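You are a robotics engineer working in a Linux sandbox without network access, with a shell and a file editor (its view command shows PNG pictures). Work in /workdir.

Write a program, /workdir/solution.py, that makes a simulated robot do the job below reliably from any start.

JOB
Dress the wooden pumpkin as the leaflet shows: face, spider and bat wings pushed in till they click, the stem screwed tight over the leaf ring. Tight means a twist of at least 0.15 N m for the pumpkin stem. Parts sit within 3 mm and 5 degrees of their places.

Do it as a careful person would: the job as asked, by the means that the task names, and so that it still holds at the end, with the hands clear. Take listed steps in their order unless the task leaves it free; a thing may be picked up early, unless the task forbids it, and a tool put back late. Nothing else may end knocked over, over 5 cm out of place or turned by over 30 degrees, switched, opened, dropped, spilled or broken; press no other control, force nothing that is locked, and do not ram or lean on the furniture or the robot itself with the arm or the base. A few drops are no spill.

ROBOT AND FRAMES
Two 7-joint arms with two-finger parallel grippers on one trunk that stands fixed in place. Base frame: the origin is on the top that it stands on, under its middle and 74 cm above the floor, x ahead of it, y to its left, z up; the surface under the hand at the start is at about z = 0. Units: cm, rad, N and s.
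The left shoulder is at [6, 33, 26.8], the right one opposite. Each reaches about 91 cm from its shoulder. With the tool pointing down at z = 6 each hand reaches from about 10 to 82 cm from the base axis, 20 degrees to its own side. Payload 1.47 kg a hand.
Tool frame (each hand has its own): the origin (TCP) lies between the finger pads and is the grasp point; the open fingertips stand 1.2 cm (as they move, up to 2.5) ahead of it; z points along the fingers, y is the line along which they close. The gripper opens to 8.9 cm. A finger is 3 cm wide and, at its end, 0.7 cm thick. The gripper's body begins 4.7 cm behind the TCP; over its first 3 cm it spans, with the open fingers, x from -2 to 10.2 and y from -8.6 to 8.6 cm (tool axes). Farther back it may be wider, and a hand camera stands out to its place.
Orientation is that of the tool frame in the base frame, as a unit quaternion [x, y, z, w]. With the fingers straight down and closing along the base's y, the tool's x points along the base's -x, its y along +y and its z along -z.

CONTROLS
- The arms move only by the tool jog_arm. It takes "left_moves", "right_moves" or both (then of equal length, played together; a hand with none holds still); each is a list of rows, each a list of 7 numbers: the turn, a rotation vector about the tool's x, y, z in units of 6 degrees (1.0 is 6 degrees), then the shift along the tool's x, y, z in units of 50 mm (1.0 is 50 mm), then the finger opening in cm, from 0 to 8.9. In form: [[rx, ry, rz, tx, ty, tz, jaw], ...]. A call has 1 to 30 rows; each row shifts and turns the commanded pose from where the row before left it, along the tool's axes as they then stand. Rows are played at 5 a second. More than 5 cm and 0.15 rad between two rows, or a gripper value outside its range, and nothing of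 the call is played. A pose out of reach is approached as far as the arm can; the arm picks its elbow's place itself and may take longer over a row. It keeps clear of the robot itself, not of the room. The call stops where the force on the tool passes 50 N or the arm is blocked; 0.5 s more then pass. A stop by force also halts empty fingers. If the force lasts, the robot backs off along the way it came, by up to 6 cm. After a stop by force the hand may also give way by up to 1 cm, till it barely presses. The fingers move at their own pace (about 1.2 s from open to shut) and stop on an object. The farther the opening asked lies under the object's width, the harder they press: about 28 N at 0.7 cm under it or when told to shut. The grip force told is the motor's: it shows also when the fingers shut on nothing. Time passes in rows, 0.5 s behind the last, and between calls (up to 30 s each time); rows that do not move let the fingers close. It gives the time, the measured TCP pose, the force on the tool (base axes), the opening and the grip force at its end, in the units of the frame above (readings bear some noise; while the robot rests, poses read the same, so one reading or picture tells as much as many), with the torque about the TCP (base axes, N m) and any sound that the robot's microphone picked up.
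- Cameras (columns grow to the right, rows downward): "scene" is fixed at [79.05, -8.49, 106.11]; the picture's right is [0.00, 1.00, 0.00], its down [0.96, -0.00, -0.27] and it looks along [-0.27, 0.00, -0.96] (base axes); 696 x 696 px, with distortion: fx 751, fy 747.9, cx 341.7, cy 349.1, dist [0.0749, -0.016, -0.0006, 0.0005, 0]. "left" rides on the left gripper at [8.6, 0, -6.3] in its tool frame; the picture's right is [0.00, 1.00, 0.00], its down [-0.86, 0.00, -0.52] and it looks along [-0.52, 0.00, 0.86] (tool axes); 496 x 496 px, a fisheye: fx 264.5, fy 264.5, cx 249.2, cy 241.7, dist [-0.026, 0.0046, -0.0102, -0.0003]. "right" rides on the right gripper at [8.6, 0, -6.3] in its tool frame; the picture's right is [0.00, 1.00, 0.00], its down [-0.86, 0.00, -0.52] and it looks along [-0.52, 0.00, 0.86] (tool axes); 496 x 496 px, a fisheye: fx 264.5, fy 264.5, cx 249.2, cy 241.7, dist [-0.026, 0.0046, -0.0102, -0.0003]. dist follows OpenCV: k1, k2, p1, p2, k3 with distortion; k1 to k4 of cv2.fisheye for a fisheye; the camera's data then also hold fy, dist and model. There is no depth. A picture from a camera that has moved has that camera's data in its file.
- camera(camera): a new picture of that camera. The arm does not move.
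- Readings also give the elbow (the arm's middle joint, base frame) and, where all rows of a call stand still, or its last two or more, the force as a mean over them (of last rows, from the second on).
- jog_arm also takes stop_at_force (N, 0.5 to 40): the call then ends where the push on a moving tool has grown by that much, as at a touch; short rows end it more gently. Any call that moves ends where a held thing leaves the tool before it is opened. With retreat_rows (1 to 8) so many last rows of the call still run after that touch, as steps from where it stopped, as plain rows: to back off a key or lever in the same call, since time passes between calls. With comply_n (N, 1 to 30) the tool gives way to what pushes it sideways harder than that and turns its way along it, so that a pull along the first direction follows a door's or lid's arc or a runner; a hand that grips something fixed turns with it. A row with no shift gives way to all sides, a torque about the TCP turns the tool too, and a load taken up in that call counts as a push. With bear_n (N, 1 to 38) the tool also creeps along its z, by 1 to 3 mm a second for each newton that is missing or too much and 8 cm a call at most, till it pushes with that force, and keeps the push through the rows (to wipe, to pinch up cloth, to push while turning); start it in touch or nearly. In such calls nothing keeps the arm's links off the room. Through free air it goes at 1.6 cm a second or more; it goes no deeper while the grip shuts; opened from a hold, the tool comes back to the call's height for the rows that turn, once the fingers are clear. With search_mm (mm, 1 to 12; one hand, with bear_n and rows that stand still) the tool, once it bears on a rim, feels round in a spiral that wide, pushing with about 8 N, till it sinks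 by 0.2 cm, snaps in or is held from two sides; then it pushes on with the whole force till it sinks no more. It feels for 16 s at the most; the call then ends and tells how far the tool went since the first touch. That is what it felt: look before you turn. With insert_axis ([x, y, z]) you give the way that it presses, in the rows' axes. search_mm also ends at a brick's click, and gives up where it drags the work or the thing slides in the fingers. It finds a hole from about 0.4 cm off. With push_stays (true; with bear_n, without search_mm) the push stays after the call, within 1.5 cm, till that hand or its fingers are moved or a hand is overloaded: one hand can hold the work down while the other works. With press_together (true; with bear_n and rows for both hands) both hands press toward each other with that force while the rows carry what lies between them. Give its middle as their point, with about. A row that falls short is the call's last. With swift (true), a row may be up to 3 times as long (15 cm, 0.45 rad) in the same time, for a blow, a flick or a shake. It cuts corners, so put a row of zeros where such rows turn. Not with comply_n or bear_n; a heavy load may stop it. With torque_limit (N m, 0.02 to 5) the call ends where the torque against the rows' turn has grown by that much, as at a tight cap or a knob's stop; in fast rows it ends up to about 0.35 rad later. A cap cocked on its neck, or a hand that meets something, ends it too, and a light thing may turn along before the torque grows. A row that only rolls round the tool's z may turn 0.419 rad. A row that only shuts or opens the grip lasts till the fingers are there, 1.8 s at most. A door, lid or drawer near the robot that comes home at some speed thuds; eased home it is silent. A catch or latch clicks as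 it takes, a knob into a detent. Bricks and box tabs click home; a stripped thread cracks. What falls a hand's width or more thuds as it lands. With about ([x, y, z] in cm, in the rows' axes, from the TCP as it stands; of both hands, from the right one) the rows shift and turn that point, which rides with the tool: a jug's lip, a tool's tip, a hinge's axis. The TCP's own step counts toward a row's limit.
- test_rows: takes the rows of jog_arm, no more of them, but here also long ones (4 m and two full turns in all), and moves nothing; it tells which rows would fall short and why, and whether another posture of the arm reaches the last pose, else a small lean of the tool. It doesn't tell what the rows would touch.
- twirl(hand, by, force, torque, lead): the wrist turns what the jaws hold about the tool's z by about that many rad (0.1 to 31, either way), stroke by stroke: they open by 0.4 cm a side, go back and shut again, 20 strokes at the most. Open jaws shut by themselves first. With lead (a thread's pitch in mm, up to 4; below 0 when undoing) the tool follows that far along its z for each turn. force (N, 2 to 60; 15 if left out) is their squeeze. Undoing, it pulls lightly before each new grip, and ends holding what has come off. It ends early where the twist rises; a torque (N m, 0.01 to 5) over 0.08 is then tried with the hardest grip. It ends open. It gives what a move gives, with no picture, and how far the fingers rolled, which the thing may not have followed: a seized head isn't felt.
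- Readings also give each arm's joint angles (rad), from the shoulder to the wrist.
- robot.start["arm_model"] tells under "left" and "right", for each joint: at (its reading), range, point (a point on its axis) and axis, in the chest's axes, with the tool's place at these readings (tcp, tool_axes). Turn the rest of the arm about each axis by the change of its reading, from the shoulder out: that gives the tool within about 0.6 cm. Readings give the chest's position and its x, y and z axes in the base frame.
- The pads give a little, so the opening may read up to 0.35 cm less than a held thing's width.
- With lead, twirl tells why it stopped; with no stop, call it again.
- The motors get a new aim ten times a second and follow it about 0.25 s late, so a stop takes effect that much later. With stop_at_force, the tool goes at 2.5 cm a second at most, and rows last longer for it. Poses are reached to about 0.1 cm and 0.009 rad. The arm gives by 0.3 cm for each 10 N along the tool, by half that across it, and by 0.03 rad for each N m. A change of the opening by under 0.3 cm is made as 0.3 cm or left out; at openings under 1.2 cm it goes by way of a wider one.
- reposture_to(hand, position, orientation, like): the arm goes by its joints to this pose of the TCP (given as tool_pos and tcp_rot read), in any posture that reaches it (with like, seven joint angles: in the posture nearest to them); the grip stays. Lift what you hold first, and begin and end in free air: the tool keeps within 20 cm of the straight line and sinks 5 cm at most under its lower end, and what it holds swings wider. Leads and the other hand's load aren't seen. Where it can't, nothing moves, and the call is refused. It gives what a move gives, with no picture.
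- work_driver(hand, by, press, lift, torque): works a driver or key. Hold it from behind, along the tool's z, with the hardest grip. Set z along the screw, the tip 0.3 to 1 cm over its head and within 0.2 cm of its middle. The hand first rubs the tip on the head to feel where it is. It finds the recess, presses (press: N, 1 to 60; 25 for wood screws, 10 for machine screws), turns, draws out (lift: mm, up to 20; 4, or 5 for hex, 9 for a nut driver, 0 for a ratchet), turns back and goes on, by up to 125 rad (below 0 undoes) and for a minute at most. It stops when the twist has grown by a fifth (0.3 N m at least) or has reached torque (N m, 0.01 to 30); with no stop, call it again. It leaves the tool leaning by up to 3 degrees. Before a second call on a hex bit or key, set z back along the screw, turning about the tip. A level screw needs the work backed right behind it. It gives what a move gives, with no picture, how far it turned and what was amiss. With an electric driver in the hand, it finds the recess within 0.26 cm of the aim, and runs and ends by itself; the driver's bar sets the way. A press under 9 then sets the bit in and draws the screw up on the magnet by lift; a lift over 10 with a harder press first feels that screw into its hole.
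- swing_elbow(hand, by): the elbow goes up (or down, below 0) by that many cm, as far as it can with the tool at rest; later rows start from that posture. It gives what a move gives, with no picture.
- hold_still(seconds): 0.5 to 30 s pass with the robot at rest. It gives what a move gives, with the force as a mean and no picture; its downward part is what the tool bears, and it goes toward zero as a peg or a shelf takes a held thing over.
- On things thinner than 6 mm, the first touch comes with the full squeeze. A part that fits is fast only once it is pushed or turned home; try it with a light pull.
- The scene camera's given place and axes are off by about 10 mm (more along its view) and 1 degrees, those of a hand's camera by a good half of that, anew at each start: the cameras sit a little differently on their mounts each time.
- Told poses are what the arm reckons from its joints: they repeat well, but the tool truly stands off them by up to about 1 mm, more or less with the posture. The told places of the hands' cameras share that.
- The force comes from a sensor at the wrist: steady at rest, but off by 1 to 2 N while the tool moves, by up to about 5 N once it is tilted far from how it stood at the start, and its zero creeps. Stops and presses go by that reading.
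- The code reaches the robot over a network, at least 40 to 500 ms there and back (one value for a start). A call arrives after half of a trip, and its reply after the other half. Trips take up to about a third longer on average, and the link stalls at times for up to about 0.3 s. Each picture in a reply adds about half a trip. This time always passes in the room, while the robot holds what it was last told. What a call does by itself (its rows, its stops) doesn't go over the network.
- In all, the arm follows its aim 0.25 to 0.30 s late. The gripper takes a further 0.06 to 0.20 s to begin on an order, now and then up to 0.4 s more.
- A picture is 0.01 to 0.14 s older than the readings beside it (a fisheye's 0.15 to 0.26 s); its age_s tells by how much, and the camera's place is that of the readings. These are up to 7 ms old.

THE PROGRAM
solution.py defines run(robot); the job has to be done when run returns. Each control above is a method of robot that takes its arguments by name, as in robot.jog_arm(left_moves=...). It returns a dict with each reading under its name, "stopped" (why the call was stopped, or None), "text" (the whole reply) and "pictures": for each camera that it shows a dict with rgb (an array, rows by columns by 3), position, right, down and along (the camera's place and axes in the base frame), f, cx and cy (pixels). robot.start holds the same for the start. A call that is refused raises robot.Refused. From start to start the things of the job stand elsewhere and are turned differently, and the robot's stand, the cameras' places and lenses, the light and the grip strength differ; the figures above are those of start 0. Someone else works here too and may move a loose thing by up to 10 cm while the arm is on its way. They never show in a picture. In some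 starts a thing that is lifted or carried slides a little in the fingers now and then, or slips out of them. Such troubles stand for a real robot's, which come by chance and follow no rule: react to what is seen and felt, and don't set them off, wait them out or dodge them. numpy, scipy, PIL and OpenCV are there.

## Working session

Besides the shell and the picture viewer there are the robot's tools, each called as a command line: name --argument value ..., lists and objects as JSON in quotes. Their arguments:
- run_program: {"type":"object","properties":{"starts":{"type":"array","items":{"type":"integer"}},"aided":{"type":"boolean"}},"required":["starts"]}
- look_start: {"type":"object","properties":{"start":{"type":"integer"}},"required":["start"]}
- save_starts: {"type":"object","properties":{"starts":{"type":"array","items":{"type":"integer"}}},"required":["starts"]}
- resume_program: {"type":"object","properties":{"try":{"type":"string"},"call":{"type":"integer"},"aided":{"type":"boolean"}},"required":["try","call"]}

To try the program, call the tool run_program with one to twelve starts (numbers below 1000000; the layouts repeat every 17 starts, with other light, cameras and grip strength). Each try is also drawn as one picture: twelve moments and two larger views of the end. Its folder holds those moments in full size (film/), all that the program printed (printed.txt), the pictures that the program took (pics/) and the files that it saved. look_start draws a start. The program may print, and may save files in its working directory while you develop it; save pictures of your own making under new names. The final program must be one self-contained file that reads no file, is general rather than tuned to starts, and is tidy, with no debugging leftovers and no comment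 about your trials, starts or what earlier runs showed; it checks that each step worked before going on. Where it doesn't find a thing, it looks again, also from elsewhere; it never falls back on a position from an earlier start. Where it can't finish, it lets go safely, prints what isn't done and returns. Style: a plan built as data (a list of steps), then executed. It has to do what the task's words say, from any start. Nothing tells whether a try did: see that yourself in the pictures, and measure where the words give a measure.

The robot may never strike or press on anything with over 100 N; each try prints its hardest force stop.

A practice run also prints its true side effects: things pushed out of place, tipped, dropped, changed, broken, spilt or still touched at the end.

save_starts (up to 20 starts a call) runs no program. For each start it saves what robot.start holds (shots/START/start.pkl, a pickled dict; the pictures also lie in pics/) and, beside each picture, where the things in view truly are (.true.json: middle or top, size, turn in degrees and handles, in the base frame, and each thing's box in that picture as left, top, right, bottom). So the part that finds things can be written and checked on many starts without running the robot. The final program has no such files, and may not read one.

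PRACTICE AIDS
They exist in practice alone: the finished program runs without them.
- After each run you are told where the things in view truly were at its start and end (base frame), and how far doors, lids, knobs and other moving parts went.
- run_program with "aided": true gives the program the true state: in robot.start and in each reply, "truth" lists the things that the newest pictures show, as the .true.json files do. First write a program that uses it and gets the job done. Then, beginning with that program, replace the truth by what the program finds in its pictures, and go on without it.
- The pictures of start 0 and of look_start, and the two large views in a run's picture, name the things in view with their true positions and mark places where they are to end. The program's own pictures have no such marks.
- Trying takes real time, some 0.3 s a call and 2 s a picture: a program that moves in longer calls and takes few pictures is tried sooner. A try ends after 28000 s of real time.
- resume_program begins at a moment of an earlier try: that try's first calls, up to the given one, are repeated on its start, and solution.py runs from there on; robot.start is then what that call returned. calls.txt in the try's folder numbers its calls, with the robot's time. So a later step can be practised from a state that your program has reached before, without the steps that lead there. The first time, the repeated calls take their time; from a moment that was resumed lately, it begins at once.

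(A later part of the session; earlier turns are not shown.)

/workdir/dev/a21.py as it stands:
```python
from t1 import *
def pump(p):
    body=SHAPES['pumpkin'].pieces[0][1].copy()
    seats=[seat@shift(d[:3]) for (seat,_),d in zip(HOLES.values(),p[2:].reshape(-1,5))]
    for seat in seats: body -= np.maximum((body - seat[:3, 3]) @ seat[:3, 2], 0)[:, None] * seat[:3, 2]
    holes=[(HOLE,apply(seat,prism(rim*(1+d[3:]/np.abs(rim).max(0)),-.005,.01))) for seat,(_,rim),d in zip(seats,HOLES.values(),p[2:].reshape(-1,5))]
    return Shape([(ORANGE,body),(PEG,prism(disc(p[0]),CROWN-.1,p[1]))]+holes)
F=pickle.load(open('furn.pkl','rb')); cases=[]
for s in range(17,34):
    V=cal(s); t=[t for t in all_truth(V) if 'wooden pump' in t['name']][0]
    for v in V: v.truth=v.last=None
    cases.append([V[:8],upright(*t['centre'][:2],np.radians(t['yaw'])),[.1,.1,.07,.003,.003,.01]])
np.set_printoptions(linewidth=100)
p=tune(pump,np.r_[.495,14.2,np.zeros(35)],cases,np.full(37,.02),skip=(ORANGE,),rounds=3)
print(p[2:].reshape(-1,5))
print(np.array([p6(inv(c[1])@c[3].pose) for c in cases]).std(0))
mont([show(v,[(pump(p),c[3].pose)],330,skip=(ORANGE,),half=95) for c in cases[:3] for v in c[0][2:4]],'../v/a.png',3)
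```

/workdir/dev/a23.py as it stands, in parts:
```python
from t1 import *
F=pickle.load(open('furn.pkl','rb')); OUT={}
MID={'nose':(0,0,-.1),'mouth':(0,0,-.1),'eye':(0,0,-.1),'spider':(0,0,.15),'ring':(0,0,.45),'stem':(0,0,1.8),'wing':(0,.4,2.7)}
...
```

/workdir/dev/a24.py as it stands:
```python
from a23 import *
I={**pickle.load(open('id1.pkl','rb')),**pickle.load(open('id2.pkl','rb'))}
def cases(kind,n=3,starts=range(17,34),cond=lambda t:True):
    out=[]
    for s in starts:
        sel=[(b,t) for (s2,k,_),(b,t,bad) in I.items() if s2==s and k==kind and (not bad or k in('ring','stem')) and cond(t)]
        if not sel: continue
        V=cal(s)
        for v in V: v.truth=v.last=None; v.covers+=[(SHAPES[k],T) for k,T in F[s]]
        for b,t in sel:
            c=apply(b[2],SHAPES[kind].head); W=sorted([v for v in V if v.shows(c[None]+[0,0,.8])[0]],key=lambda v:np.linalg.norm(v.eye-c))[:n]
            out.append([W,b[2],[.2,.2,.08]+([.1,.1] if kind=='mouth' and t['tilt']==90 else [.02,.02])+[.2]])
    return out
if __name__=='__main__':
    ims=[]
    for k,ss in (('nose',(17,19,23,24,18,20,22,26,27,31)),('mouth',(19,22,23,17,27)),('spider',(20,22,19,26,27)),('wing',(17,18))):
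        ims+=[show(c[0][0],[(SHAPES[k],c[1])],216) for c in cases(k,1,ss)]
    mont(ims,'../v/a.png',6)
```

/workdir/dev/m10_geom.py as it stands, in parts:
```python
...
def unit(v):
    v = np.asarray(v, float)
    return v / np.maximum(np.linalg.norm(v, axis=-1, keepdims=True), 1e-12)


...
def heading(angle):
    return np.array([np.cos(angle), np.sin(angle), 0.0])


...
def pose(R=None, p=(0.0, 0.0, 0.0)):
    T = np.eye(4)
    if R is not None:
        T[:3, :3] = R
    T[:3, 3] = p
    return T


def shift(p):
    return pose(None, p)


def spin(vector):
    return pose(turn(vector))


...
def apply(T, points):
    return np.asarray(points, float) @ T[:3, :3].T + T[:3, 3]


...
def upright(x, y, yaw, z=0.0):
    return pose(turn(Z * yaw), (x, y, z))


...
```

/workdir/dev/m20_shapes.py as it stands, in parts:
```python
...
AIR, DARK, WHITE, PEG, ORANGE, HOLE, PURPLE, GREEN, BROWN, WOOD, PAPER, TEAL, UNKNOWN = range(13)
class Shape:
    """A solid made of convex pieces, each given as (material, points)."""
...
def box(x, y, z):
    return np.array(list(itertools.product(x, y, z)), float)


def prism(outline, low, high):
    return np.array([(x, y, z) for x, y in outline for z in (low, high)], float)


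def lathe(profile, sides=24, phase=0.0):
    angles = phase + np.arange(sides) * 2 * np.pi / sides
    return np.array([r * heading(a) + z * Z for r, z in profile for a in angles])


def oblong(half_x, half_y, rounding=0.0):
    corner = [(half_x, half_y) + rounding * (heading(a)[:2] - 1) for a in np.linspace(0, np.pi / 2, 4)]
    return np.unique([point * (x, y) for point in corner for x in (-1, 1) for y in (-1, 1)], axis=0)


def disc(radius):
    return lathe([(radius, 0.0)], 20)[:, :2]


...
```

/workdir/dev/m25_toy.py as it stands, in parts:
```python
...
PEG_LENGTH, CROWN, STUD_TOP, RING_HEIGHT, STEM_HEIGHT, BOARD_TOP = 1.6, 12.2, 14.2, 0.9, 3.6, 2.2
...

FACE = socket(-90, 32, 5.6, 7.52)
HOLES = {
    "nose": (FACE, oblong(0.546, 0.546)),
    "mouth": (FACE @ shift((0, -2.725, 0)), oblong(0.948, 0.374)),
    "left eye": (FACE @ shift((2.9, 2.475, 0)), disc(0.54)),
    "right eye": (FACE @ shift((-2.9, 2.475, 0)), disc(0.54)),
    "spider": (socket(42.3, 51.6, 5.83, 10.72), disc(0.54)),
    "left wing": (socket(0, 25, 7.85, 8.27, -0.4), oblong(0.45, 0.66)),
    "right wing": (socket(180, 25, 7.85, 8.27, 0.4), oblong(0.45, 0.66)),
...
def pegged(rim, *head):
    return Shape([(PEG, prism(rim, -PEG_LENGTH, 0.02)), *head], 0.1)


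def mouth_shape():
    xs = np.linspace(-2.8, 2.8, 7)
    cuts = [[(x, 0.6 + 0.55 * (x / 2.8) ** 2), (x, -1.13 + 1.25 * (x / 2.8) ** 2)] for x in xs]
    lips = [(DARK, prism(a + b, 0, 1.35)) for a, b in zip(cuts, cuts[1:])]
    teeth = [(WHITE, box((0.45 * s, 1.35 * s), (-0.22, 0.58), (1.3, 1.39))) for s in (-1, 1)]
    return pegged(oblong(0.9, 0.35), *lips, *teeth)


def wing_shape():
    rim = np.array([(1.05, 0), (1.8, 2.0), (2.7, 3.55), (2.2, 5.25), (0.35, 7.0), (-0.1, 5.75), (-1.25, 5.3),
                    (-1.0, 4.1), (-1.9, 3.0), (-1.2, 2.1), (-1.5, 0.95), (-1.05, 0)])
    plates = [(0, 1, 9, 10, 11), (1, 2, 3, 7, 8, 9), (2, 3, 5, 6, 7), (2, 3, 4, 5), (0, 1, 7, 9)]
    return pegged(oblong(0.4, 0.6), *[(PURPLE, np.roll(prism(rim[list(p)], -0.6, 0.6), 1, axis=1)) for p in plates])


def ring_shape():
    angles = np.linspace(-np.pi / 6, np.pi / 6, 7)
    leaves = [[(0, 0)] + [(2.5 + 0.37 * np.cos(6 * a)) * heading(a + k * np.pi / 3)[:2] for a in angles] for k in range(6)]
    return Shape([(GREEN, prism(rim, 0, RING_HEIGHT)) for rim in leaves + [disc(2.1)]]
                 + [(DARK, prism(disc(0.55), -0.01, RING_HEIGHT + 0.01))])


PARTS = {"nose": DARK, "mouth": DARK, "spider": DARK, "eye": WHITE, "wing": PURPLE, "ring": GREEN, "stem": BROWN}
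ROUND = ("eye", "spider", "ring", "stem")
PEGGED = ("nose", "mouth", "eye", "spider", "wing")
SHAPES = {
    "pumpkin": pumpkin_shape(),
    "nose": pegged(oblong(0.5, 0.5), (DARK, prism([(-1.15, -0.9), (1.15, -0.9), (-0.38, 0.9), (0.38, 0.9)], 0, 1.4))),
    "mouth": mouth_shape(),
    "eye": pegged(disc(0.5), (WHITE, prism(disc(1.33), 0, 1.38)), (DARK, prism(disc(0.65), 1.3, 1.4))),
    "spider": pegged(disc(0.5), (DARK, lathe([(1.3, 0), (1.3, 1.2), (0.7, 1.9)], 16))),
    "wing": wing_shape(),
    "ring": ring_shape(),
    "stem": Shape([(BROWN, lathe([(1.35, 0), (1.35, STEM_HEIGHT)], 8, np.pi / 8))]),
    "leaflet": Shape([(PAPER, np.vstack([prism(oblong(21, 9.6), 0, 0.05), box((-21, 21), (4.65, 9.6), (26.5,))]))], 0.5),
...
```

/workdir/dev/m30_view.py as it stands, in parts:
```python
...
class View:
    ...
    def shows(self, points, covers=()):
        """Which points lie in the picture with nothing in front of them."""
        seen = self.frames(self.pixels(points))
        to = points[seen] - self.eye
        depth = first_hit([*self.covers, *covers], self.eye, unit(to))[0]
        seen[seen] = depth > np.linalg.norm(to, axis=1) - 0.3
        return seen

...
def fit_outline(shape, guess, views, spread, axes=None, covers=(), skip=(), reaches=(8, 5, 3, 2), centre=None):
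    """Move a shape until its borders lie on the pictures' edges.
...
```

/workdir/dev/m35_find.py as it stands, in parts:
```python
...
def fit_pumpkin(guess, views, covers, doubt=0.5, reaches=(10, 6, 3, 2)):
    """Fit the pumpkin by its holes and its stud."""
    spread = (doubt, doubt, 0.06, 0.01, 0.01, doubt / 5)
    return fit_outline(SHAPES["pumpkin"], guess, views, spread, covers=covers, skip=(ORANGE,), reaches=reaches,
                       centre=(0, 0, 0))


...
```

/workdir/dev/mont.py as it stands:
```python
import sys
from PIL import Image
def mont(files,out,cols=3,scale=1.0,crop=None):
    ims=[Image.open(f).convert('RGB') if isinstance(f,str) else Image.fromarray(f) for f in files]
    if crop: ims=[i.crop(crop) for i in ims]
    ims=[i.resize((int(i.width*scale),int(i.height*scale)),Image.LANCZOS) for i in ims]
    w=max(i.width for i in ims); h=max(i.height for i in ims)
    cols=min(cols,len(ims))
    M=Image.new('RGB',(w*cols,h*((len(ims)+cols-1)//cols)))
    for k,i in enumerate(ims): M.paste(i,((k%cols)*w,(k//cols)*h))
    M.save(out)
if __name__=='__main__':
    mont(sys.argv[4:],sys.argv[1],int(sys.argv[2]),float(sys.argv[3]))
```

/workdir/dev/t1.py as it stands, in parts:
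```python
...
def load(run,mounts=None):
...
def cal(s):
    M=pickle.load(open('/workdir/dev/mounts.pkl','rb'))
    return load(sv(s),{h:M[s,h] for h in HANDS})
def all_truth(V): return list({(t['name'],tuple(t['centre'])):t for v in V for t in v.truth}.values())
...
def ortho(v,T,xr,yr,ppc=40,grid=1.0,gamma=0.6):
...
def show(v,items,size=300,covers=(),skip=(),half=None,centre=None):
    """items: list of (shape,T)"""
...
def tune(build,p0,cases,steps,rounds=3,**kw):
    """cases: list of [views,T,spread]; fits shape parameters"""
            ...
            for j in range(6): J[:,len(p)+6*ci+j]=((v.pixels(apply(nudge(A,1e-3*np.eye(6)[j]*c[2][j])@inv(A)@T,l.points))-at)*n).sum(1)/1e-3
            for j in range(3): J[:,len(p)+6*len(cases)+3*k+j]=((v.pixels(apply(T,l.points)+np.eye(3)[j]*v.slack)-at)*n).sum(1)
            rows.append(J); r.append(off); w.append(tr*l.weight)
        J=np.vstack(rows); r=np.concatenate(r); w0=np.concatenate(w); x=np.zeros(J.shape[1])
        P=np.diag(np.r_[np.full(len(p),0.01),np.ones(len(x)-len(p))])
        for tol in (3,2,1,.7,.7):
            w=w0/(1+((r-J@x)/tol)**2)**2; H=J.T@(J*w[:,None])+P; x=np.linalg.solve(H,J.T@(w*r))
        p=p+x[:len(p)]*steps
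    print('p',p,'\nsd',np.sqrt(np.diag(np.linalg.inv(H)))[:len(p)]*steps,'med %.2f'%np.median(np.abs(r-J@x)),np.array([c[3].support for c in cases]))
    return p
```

View /workdir/v/a.png

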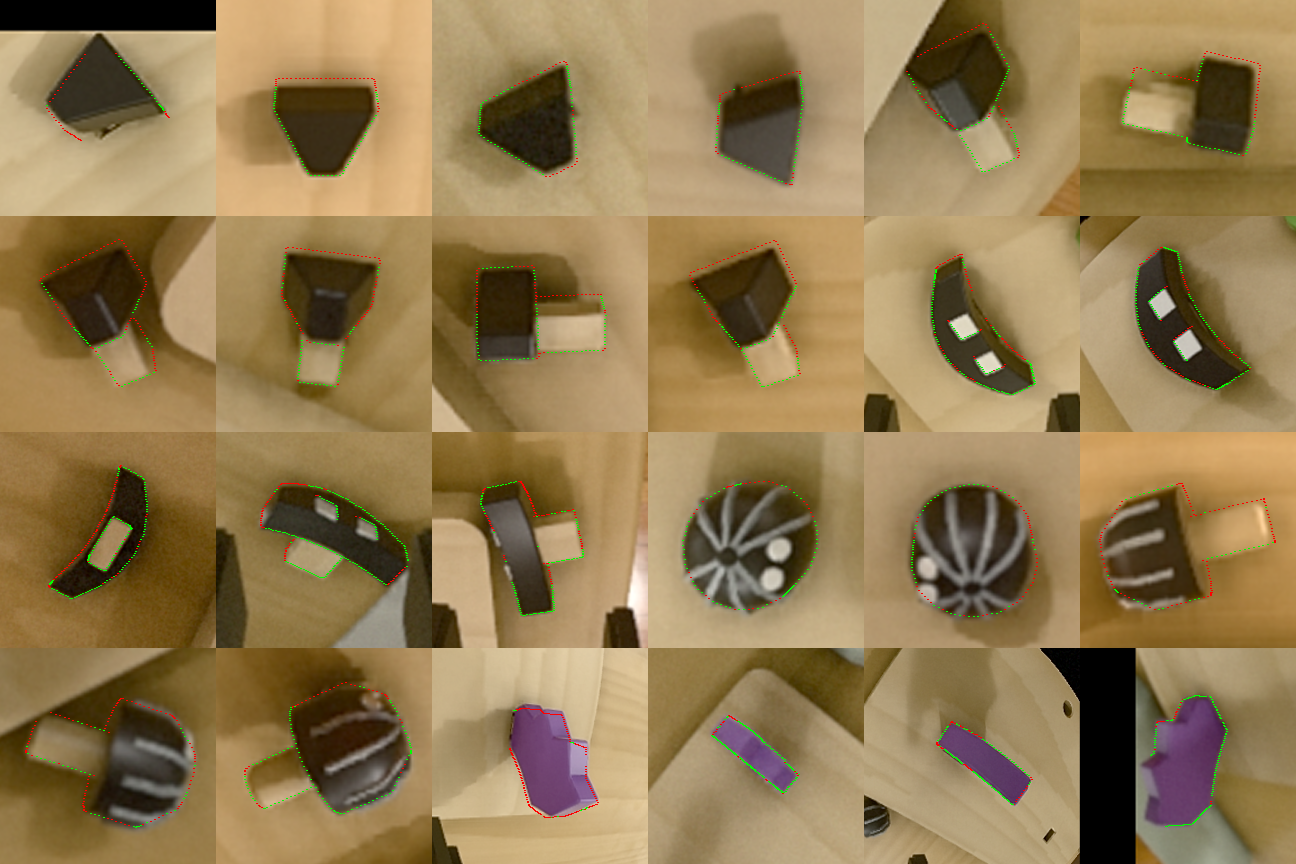

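```bash
cd /workdir/dev; cat > a25.py <<'E'
from a24 import *
np.set_printoptions(linewidth=200)
def peg(rim,l,*head): return Shape([(PEG, prism(rim, -l, 0.02)), *head], 0.1)
def nose(p): return peg(oblong(p[5],p[6]),p[7],(DARK,prism([(-p[0],p[2]),(p[0],p[2]),(-p[1],p[3]),(p[1],p[3])],0,p[4])))
def mouth(p):
    xs=np.linspace(-1,1,7); cuts=[[(x*p[0],p[1]+p[2]*x*x),(x*p[12],p[3]+p[4]*x*x)] for x in xs]
    return peg(oblong(p[10],p[11]),1.6,*[(DARK,prism(a+b,0,p[5])) for a,b in zip(cuts,cuts[1:])],*[(WHITE,box((p[6]*s,p[7]*s),(p[8],p[9]),(p[5]-.05,p[5]+.03))) for s in(-1,1)])
def eye(p): return peg(disc(p[4]),p[5],(WHITE,lathe([(p[0],0),(p[0],p[1]-p[2]),(p[0]-p[2],p[1])],20)),(DARK,prism(disc(p[3]),1.3,p[6])))
def spider(p): return peg(disc(p[4]),p[5],(DARK,lathe([(p[0],0),(p[0],p[6]),(p[1],1.3),(p[2],1.65),(.4,p[3])],16)))
def stem(p): return Shape([(BROWN,lathe([(p[0],0),(p[0],p[1]-p[2]),(p[0]-p[2],p[1])],8,np.pi/8))])
def wing(p):
    rim=p[1:].reshape(-1,2); plates = [(0, 1, 9, 10, 11), (1, 2, 3, 7, 8, 9), (2, 3, 5, 6, 7), (2, 3, 4, 5), (0, 1, 7, 9)]
    return peg(oblong(0.4, 0.6),1.6, *[(PURPLE, np.roll(prism(rim[list(q)], -p[0], p[0]), 1, axis=1)) for q in plates])
def ring(p):
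    angles = np.linspace(-np.pi / 6, np.pi / 6, 7)
    leaves = [[(0, 0)] + [r * heading(a + k * np.pi / 3)[:2] for a,r in zip(angles,p[[0,1,2,3,2,1,0]])] for k in range(6)]
    return Shape([(GREEN, prism(rim, 0, p[4])) for rim in leaves + [disc(1.9)]] + [(DARK, prism(disc(p[5]), -0.01, p[4] + 0.01))])
J={'nose':(nose,[1.15,.38,-.85,.88,1.38,.48,.48,1.6]),'mouth':(mouth,[2.8,.6,.55,-1.13,1.25,1.35,.45,1.35,-.22,.58,.9,.35,2.8]),'eye':(eye,[1.33,1.36,.1,.65,.48,1.6,1.41]),
'spider':(spider,[1.28,1.15,.85,1.86,.48,1.6,.8]),'stem':(stem,[1.3,3.6,.1]),'ring':(ring,[2.13,2.3,2.68,2.87,.9,.55]),
'wing':(wing,np.r_[.6,np.ravel([(1.05, 0), (1.8, 2.0), (2.7, 3.55), (2.2, 5.25), (0.35, 7.0), (-0.1, 5.75), (-1.25, 5.3),(-1.0, 4.1), (-1.9, 3.0), (-1.2, 2.1), (-1.5, 0.95), (-1.05, 0)])])}
if __name__=='__main__':
  for k in sys.argv[1:]:
    C=cases(k,3,range(17,34) if k not in ('eye','wing') else range(17,27)); print(k)
    p=tune(J[k][0],J[k][1],C,np.full(len(J[k][1]),.02),rounds=4)
    pickle.dump([show(c[0][0],[(J[k][0](p),c[3].pose)],200) for c in sorted(C,key=lambda c:-c[3].length)[:6]],open(f'/tmp/{k}.pkl','wb'))
E
sed -i "s/np.array(\[c\[3\].support for c in cases\])/np.percentile([c[3].support for c in cases],[10,50,90])/" t1.py
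(python a25.py nose mouth eye stem > o1.txt 2>&1 & python a25.py spider ring wing > o2.txt 2>&1; wait); cat o1.txt o2.txt; python -c "
import pickle;from mont import mont
mont([i for k in ('nose','stem','ring','wing') for i in pickle.load(open(f'/tmp/{k}.pkl','rb'))],'../v/a.png',6)"
```

```text
nose
p [ 1.13  0.36 -0.85  0.86  1.28  0.48  0.3   1.64] 
sd [0.   0.   0.01 0.01 0.01 0.   0.01 0.01] med 0.21 [0.76 0.81 0.89]
mouth
p [ 2.76  0.45  0.67 -1.18  1.27  1.31  0.46  1.34 -0.24  0.48  0.88  0.34  2.76] 
sd [0.   0.01 0.01 0.01 0.01 0.   0.   0.   0.01 0.01 0.   0.   0.  ] med 0.21 [0.71 0.83 0.88]
eye
p [1.35 1.31 0.14 0.73 0.49 1.59 1.32] 
sd [0.   0.   0.01 0.   0.   0.01 0.01] med 0.22 [0.7  0.79 0.91]
stem
p [ 1.33  3.63 -0.01] 
sd [0.   0.03 0.04] med 0.43 [0.54 0.69 0.77]
spider
p [1.27 1.19 0.97 1.92 0.5  1.48 0.99] 
sd [0.   0.01 0.01 0.01 0.   0.01 0.03] med 0.37 [0.57 0.71 0.78]
ring
p [2.07 2.27 2.69 2.89 0.85 0.52] 
sd [0.01 0.2  0.01 0.01 0.01 0.01] med 0.25 [0.78 0.81 0.83]
wing
p [ 0.56  1.03  0.04  1.78  2.    2.71  3.6   2.15  5.4   0.34  6.97 -0.1   5.78 -1.41  5.26 -0.98  4.08 -1.97  2.99 -1.12  2.04 -1.61  0.93 -1.09  0.07] 
sd [0.   0.03 0.03 0.02 0.03 0.02 0.01 0.02 0.02 0.03 0.02 0.03 0.02 0.02 0.02 0.02 0.03 0.02 0.03 0.03 0.04 0.03 0.04 0.04 0.03] med 0.23 [0.84 0.88 0.92]
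```

View /workdir/v/a.png

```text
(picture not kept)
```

```bash
cd /workdir/dev; cat > a26.py <<'E'
from t1 import *
F=pickle.load(open('furn.pkl','rb')); L=[]
for s in range(17,34):
    P=dict(F[s])['pumpkin']; T=P@FACE
    for v in cal(s):
        to=v.eye-T[:3,3]; q=unit(to)@T[:3,2]/np.linalg.norm(to)
        if v.shows(apply(T,[(0,0,.1),(0,-2.7,.1),(2.9,2.5,.1),(-2.9,2.5,.1)])).all() and q>0.025:
            f=fit_pumpkin(P,[v],[],.2); im=ortho(v,f.pose@FACE,(-4,4),(-4,4),40); cv2.putText(im,str(s),(3,15),0,.5,(0,0,255)); L.append((q,im))
L.sort(key=first,reverse=True); print([round(l[0],3) for l in L])
mont([l[1] for l in L[:8]],'../v/a.png',4)
E
python a26.py
```

```text
[np.float64(0.063), np.float64(0.048), np.float64(0.033), np.float64(0.032), np.float64(0.032), np.float64(0.031), np.float64(0.03), np.float64(0.029), np.float64(0.028), np.float64(0.028), np.float64(0.027), np.float64(0.027), np.float64(0.026), np.float64(0.026), np.float64(0.026), np.float64(0.026)]
```

View /workdir/v/a.png

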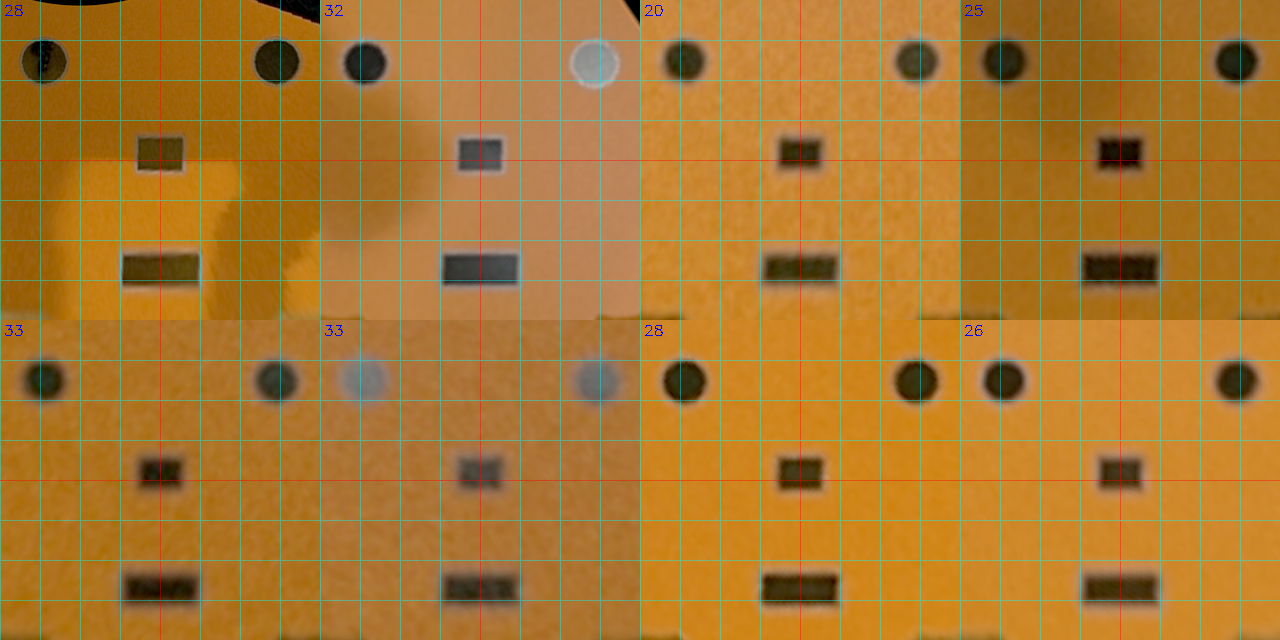

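```bash
cd /workdir/dev; python - <<'E'
s=open('m25_toy.py').read()
s=s.replace('oblong(0.546, 0.546)','oblong(0.545, 0.39)').replace("shift((0, -2.725, 0)), oblong(0.948, 0.374)","shift((0, -2.9, 0)), oblong(0.945, 0.39)").replace("2.475","2.3").replace("disc(0.54)","disc(0.535)")
a=s.index("def mouth_shape"); b=s.index("PARTS = ")
s=s[:a]+'''def mouth_shape():
    cuts = [[(2.77 * x, 0.45 + 0.68 * x * x), (2.77 * x, -1.18 + 1.27 * x * x)] for x in np.linspace(-1, 1, 7)]
    lips = [(DARK, prism(a + b, 0, 1.33)) for a, b in zip(cuts, cuts[1:])]
    teeth = [(WHITE, box((0.46 * s, 1.34 * s), (-0.24, 0.47), (1.3, 1.35))) for s in (-1, 1)]
    return pegged(oblong(0.88, 0.34), *lips, *teeth)


def spider_shape():
    dome = lathe([(1.28, 0), (1.28, 0.95), (1.19, 1.3), (0.95, 1.65), (0.4, 1.9)], 16)
    return pegged(disc(0.49), (DARK, dome))


def wing_shape():
    rim = np.array([(1.05, 0), (1.78, 2.0), (2.72, 3.6), (2.17, 5.4), (0.35, 7.0), (-0.1, 5.8), (-1.4, 5.27),
                    (-0.98, 4.1), (-1.95, 3.0), (-1.12, 2.05), (-1.6, 0.93), (-1.07, 0)])
    plates = [(0, 1, 9, 10, 11), (1, 2, 3, 7, 8, 9), (2, 3, 5, 6, 7), (2, 3, 4, 5), (0, 1, 7, 9)]
    return pegged(oblong(0.4, 0.6), *[(PURPLE, np.roll(prism(rim[list(p)], -0.58, 0.58), 1, axis=1)) for p in plates])


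def ring_shape():
    leaf = list(zip(np.linspace(-np.pi / 6, np.pi / 6, 7), (2.07, 2.35, 2.69, 2.89, 2.69, 2.35, 2.07)))
    leaves = [[(0, 0)] + [radius * heading(a + k * np.pi / 3)[:2] for a, radius in leaf] for k in range(6)]
    return Shape([(GREEN, prism(rim, 0, RING_HEIGHT)) for rim in leaves + [disc(2.0)]]
                 + [(UNKNOWN, prism(disc(0.55), -0.01, RING_HEIGHT + 0.01))])


'''+s[b:]
a=s.index('    "nose": pegged'); b=s.index('    "wing": wing_shape')
s=s[:a]+'''    "nose": pegged(oblong(0.48, 0.33), (DARK, prism([(-1.14, -0.87), (1.14, -0.87), (-0.36, 0.87), (0.36, 0.87)], 0, 1.3))),
    "mouth": mouth_shape(),
    "eye": pegged(disc(0.49), (WHITE, lathe([(1.35, 0), (1.35, 1.19), (1.21, 1.33)], 20)),
                  (DARK, prism(disc(0.73), 1.3, 1.34))),
    "spider": spider_shape(),
'''+s[b:]
s=s.replace("lathe([(1.35, 0), (1.35, STEM_HEIGHT)], 8, np.pi / 8))])","lathe([(1.33, 0), (1.17, 2.0)], 16)), (BROWN, lathe([(1.17, 1.9), (1.25, STEM_HEIGHT)], 16))])")
open('m25_toy.py','w').write(s)
s=open('a25.py').read()
s=s.replace("Shape([(BROWN,lathe([(p[0],0),(p[0],p[1]-p[2]),(p[0]-p[2],p[1])],8,np.pi/8))])","Shape([(BROWN,lathe([(p[0],0),(p[1],2.0)],16)),(BROWN,lathe([(p[1],1.9),(p[2],p[3])],16))])").replace("[1.3,3.6,.1]","[1.33,1.17,1.25,3.6]")
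open('a25.py','w').write(s)
E
(python a21.py | tail -8 > o1.txt 2>&1 & python a25.py stem > o2.txt 2>&1; wait); cat o1.txt o2.txt; grep -h "TRUE" ../runs/01[0-7]*/dbg.txt | cut -c1-110 | grep -B1 -E "nose|mouth|eye|wing|spider" | awk '!s[$0]++' | tail -40
```

```text
[[ 0.01  0.09 -0.05  0.    0.  ]
 [ 0.01  0.11 -0.04 -0.   -0.01]
 [ 0.01  0.1  -0.05 -0.   -0.01]
 [ 0.01  0.1  -0.06 -0.   -0.01]
 [ 0.   -0.09 -0.1  -0.   -0.01]
 [ 0.02 -0.07 -0.02 -0.01 -0.02]
 [-0.02 -0.17 -0.1   0.   -0.01]]
[0.08 0.06 0.08 0.1  0.09 0.44]
stem
p [1.3  1.23 1.3  3.59] 
sd [0.01 0.01 0.01 0.02] med 0.37 [0.62 0.71 0.78]
[70] TRUE wooden pumpkin [55.8, 6.2, 7.1] 166.00 0 [0.0, 14.2] {}
[70] TRUE pumpkin eye [62.2, -29.5, 1.4] -7.00 94 [-0.6, 3.4] {}
[70] TRUE pumpkin eye [54.0, 11.1, 9.4] 167.00 58 [7.5, 11.4] {}
[74] TRUE wooden pumpkin [55.8, 6.2, 7.1] 166.00 0 [0.0, 14.2] {}
[74] TRUE pumpkin eye [62.2, -29.5, 1.4] -7.00 94 [-0.6, 3.4] {}
[74] TRUE pumpkin eye [54.0, 11.1, 9.4] 167.00 58 [7.5, 11.4] {}
[112] TRUE wooden pumpkin [56.2, 6.1, 7.1] 93.00 0 [0.0, 14.2] {}
[112] TRUE bat wing [44.6, -21.5, 4.9] 90.00 0 [0.6, 9.2] {}
[112] TRUE bat wing [56.1, 16.2, 9.6] -177.00 65 [5.6, 13.6] {}
[116] TRUE wooden pumpkin [56.2, 6.1, 7.1] 93.00 0 [0.0, 14.2] {}
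[116] TRUE bat wing [44.6, -21.5, 4.9] 90.00 0 [0.6, 9.2] {}
[116] TRUE bat wing [56.1, 16.2, 9.6] -177.00 65 [5.6, 13.6] {}
[158] TRUE wooden pumpkin [56.3, 6.0, 7.1] 93.00 0 [0.0, 14.2] {}
[158] TRUE bat wing [57.3, -4.1, 9.6] 3.00 65 [5.6, 13.6] {}
[158] TRUE bat wing [56.3, 16.2, 9.6] -177.00 65 [5.6, 13.6] {}
[162] TRUE wooden pumpkin [56.3, 6.0, 7.1] 93.00 0 [0.0, 14.2] {}
[162] TRUE bat wing [57.3, -4.1, 9.6] 3.00 65 [5.6, 13.6] {}
[162] TRUE bat wing [56.3, 16.2, 9.6] -177.00 65 [5.6, 13.6] {}
[202] TRUE wooden pumpkin [56.3, 5.4, 7.1] -128.00 0 [0.0, 14.2] {}
[202] TRUE toy spider [56.6, -0.5, 10.7] 3.00 38 [8.4, 12.9] {}
[206] TRUE wooden pumpkin [56.3, 5.4, 7.1] -128.00 0 [0.0, 14.2] {}
[206] TRUE toy spider [56.6, -0.5, 10.7] 3.00 38 [8.4, 12.9] {}
[4] TRUE wooden pumpkin [55.7, 6.2, 7.1] 165.00 0 [0.0, 14.2] {}
[4] TRUE pumpkin mouth [57.6, 13.1, 5.1] 165.00 58 [3.3, 6.9] {}
[7] TRUE wooden pumpkin [55.7, 6.2, 7.1] 165.00 0 [0.0, 14.2] {}
[7] TRUE pumpkin mouth [57.6, 13.1, 5.1] 165.00 58 [3.3, 6.9] {}
[10] TRUE wooden pumpkin [55.7, 6.2, 7.1] 165.00 0 [0.0, 14.2] {}
[10] TRUE pumpkin mouth [57.6, 13.1, 5.1] 165.00 58 [3.2, 6.9] {}
[13] TRUE wooden pumpkin [55.7, 6.2, 7.1] 165.00 0 [0.0, 14.2] {}
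[13] TRUE pumpkin mouth [57.6, 13.1, 5.1] 165.00 58 [3.2, 6.9] {}
[26] TRUE wooden pumpkin [55.7, 6.2, 7.1] 166.00 0 [0.0, 14.2] {}
[26] TRUE pumpkin mouth [57.5, 13.1, 5.1] 165.00 58 [3.3, 6.9] {}
[42] TRUE wooden pumpkin [55.7, 6.1, 7.1] 165.00 0 [0.0, 14.2] {}
[42] TRUE pumpkin mouth [57.5, 13.0, 5.1] 165.00 57 [3.2, 6.9] {}
[6] TRUE wooden pumpkin [55.7, 6.2, 7.1] 165.00 0 [0.0, 14.2] {}
[6] TRUE pumpkin mouth [57.6, 13.1, 5.1] 165.00 58 [3.3, 6.9] {}
[21] TRUE wooden pumpkin [55.7, 6.2, 7.1] 165.00 0 [0.0, 14.2] {}
[21] TRUE pumpkin mouth [57.5, 13.0, 5.0] 166.00 58 [3.2, 6.9] {}
[24] TRUE wooden pumpkin [55.7, 6.2, 7.1] 166.00 0 [0.0, 14.2] {}
[24] TRUE pumpkin mouth [57.5, 13.0, 5.0] 166.00 58 [3.2, 6.8] {}
```

```bash
cd /workdir/dev; sed -i 's/socket(-90, 32, 5.6, 7.52)/socket(-90, 32, 5.52, 7.58)/; s/socket(42.3, 51.6, 5.83, 10.72)/socket(42.3, 51.8, 5.84, 10.59)/; s/7.85, 8.27/7.85, 8.14/g; s/lathe(\[(1.33, 0), (1.17, 2.0)\], 16)), (BROWN, lathe(\[(1.17, 1.9), (1.25, STEM_HEIGHT)\], 16))\])/prism(disc(1.28), 0, STEM_HEIGHT))])/' m25_toy.py; grep -n stem m25_toy.py; cat > a26.py <<'E'
from t1 import *
F=pickle.load(open('furn.pkl','rb')); L=[]; Q=[]
for s in range(17,34):
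    V=cal(s)
    for t in all_truth(V):
        if t['name']=='toy spider' and t['tilt']==0:
            T=upright(*t['centre'][:2],np.radians(t['yaw']),2.2); c=apply(T,(0,0,1.5))
            W=sorted([v for v in V if v.shows(c[None])[0]],key=lambda v:np.linalg.norm(v.eye-c))[:3]
            T=fit_outline(SHAPES['spider'],T,W,[.2,.2,.05,.001,.001,.001]).pose
            L+=[ortho(v,T@shift(Z*1.68),(-1.5,1.5),(-1.5,1.5),55,.5) for v in W[:2]]
    T=dict(F[s])['leaflet']@shift((0,-9.6,0))@spin(X*np.radians(61.7))
    for v in V:
        for c in ((0,6),(5.2,14)):
            p=apply(T,(*c,0)); to=v.eye-p
            if v.shows(apply(T,box((c[0]-4,c[0]+4),(c[1]-3,c[1]+3),[0]))).all(): Q.append((unit(to)@T[:3,2]/np.linalg.norm(to),c,v,T))
big=[]
for v in load('002_start2')+load('003_start2'):
    pass
for c in ((0,6),(5.2,14)):
    q,_,v,T=max([a for a in Q if a[1]==c],key=first); print(q); big.append(ortho(v,T,(-21,21),(0,24),16,100))
mont([np.hstack(L[:8]),np.hstack(big)],'../v/a.png',1)
E
python a26.py; ls -S ../v | head -30
```

```text
25:         "leaf ring": shift(CROWN * Z), "stem": shift((CROWN + RING_HEIGHT) * Z)}
66:PARTS = {"nose": DARK, "mouth": DARK, "spider": DARK, "eye": WHITE, "wing": PURPLE, "ring": GREEN, "stem": BROWN}
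67:ROUND = ("eye", "spider", "ring", "stem")
78:    "stem": Shape([(BROWN, prism(disc(1.28), 0, STEM_HEIGHT))]),
0.029513673007023428
0.02791123018997944
m0.png
m1.png
m2.png
a.png
b.png
```

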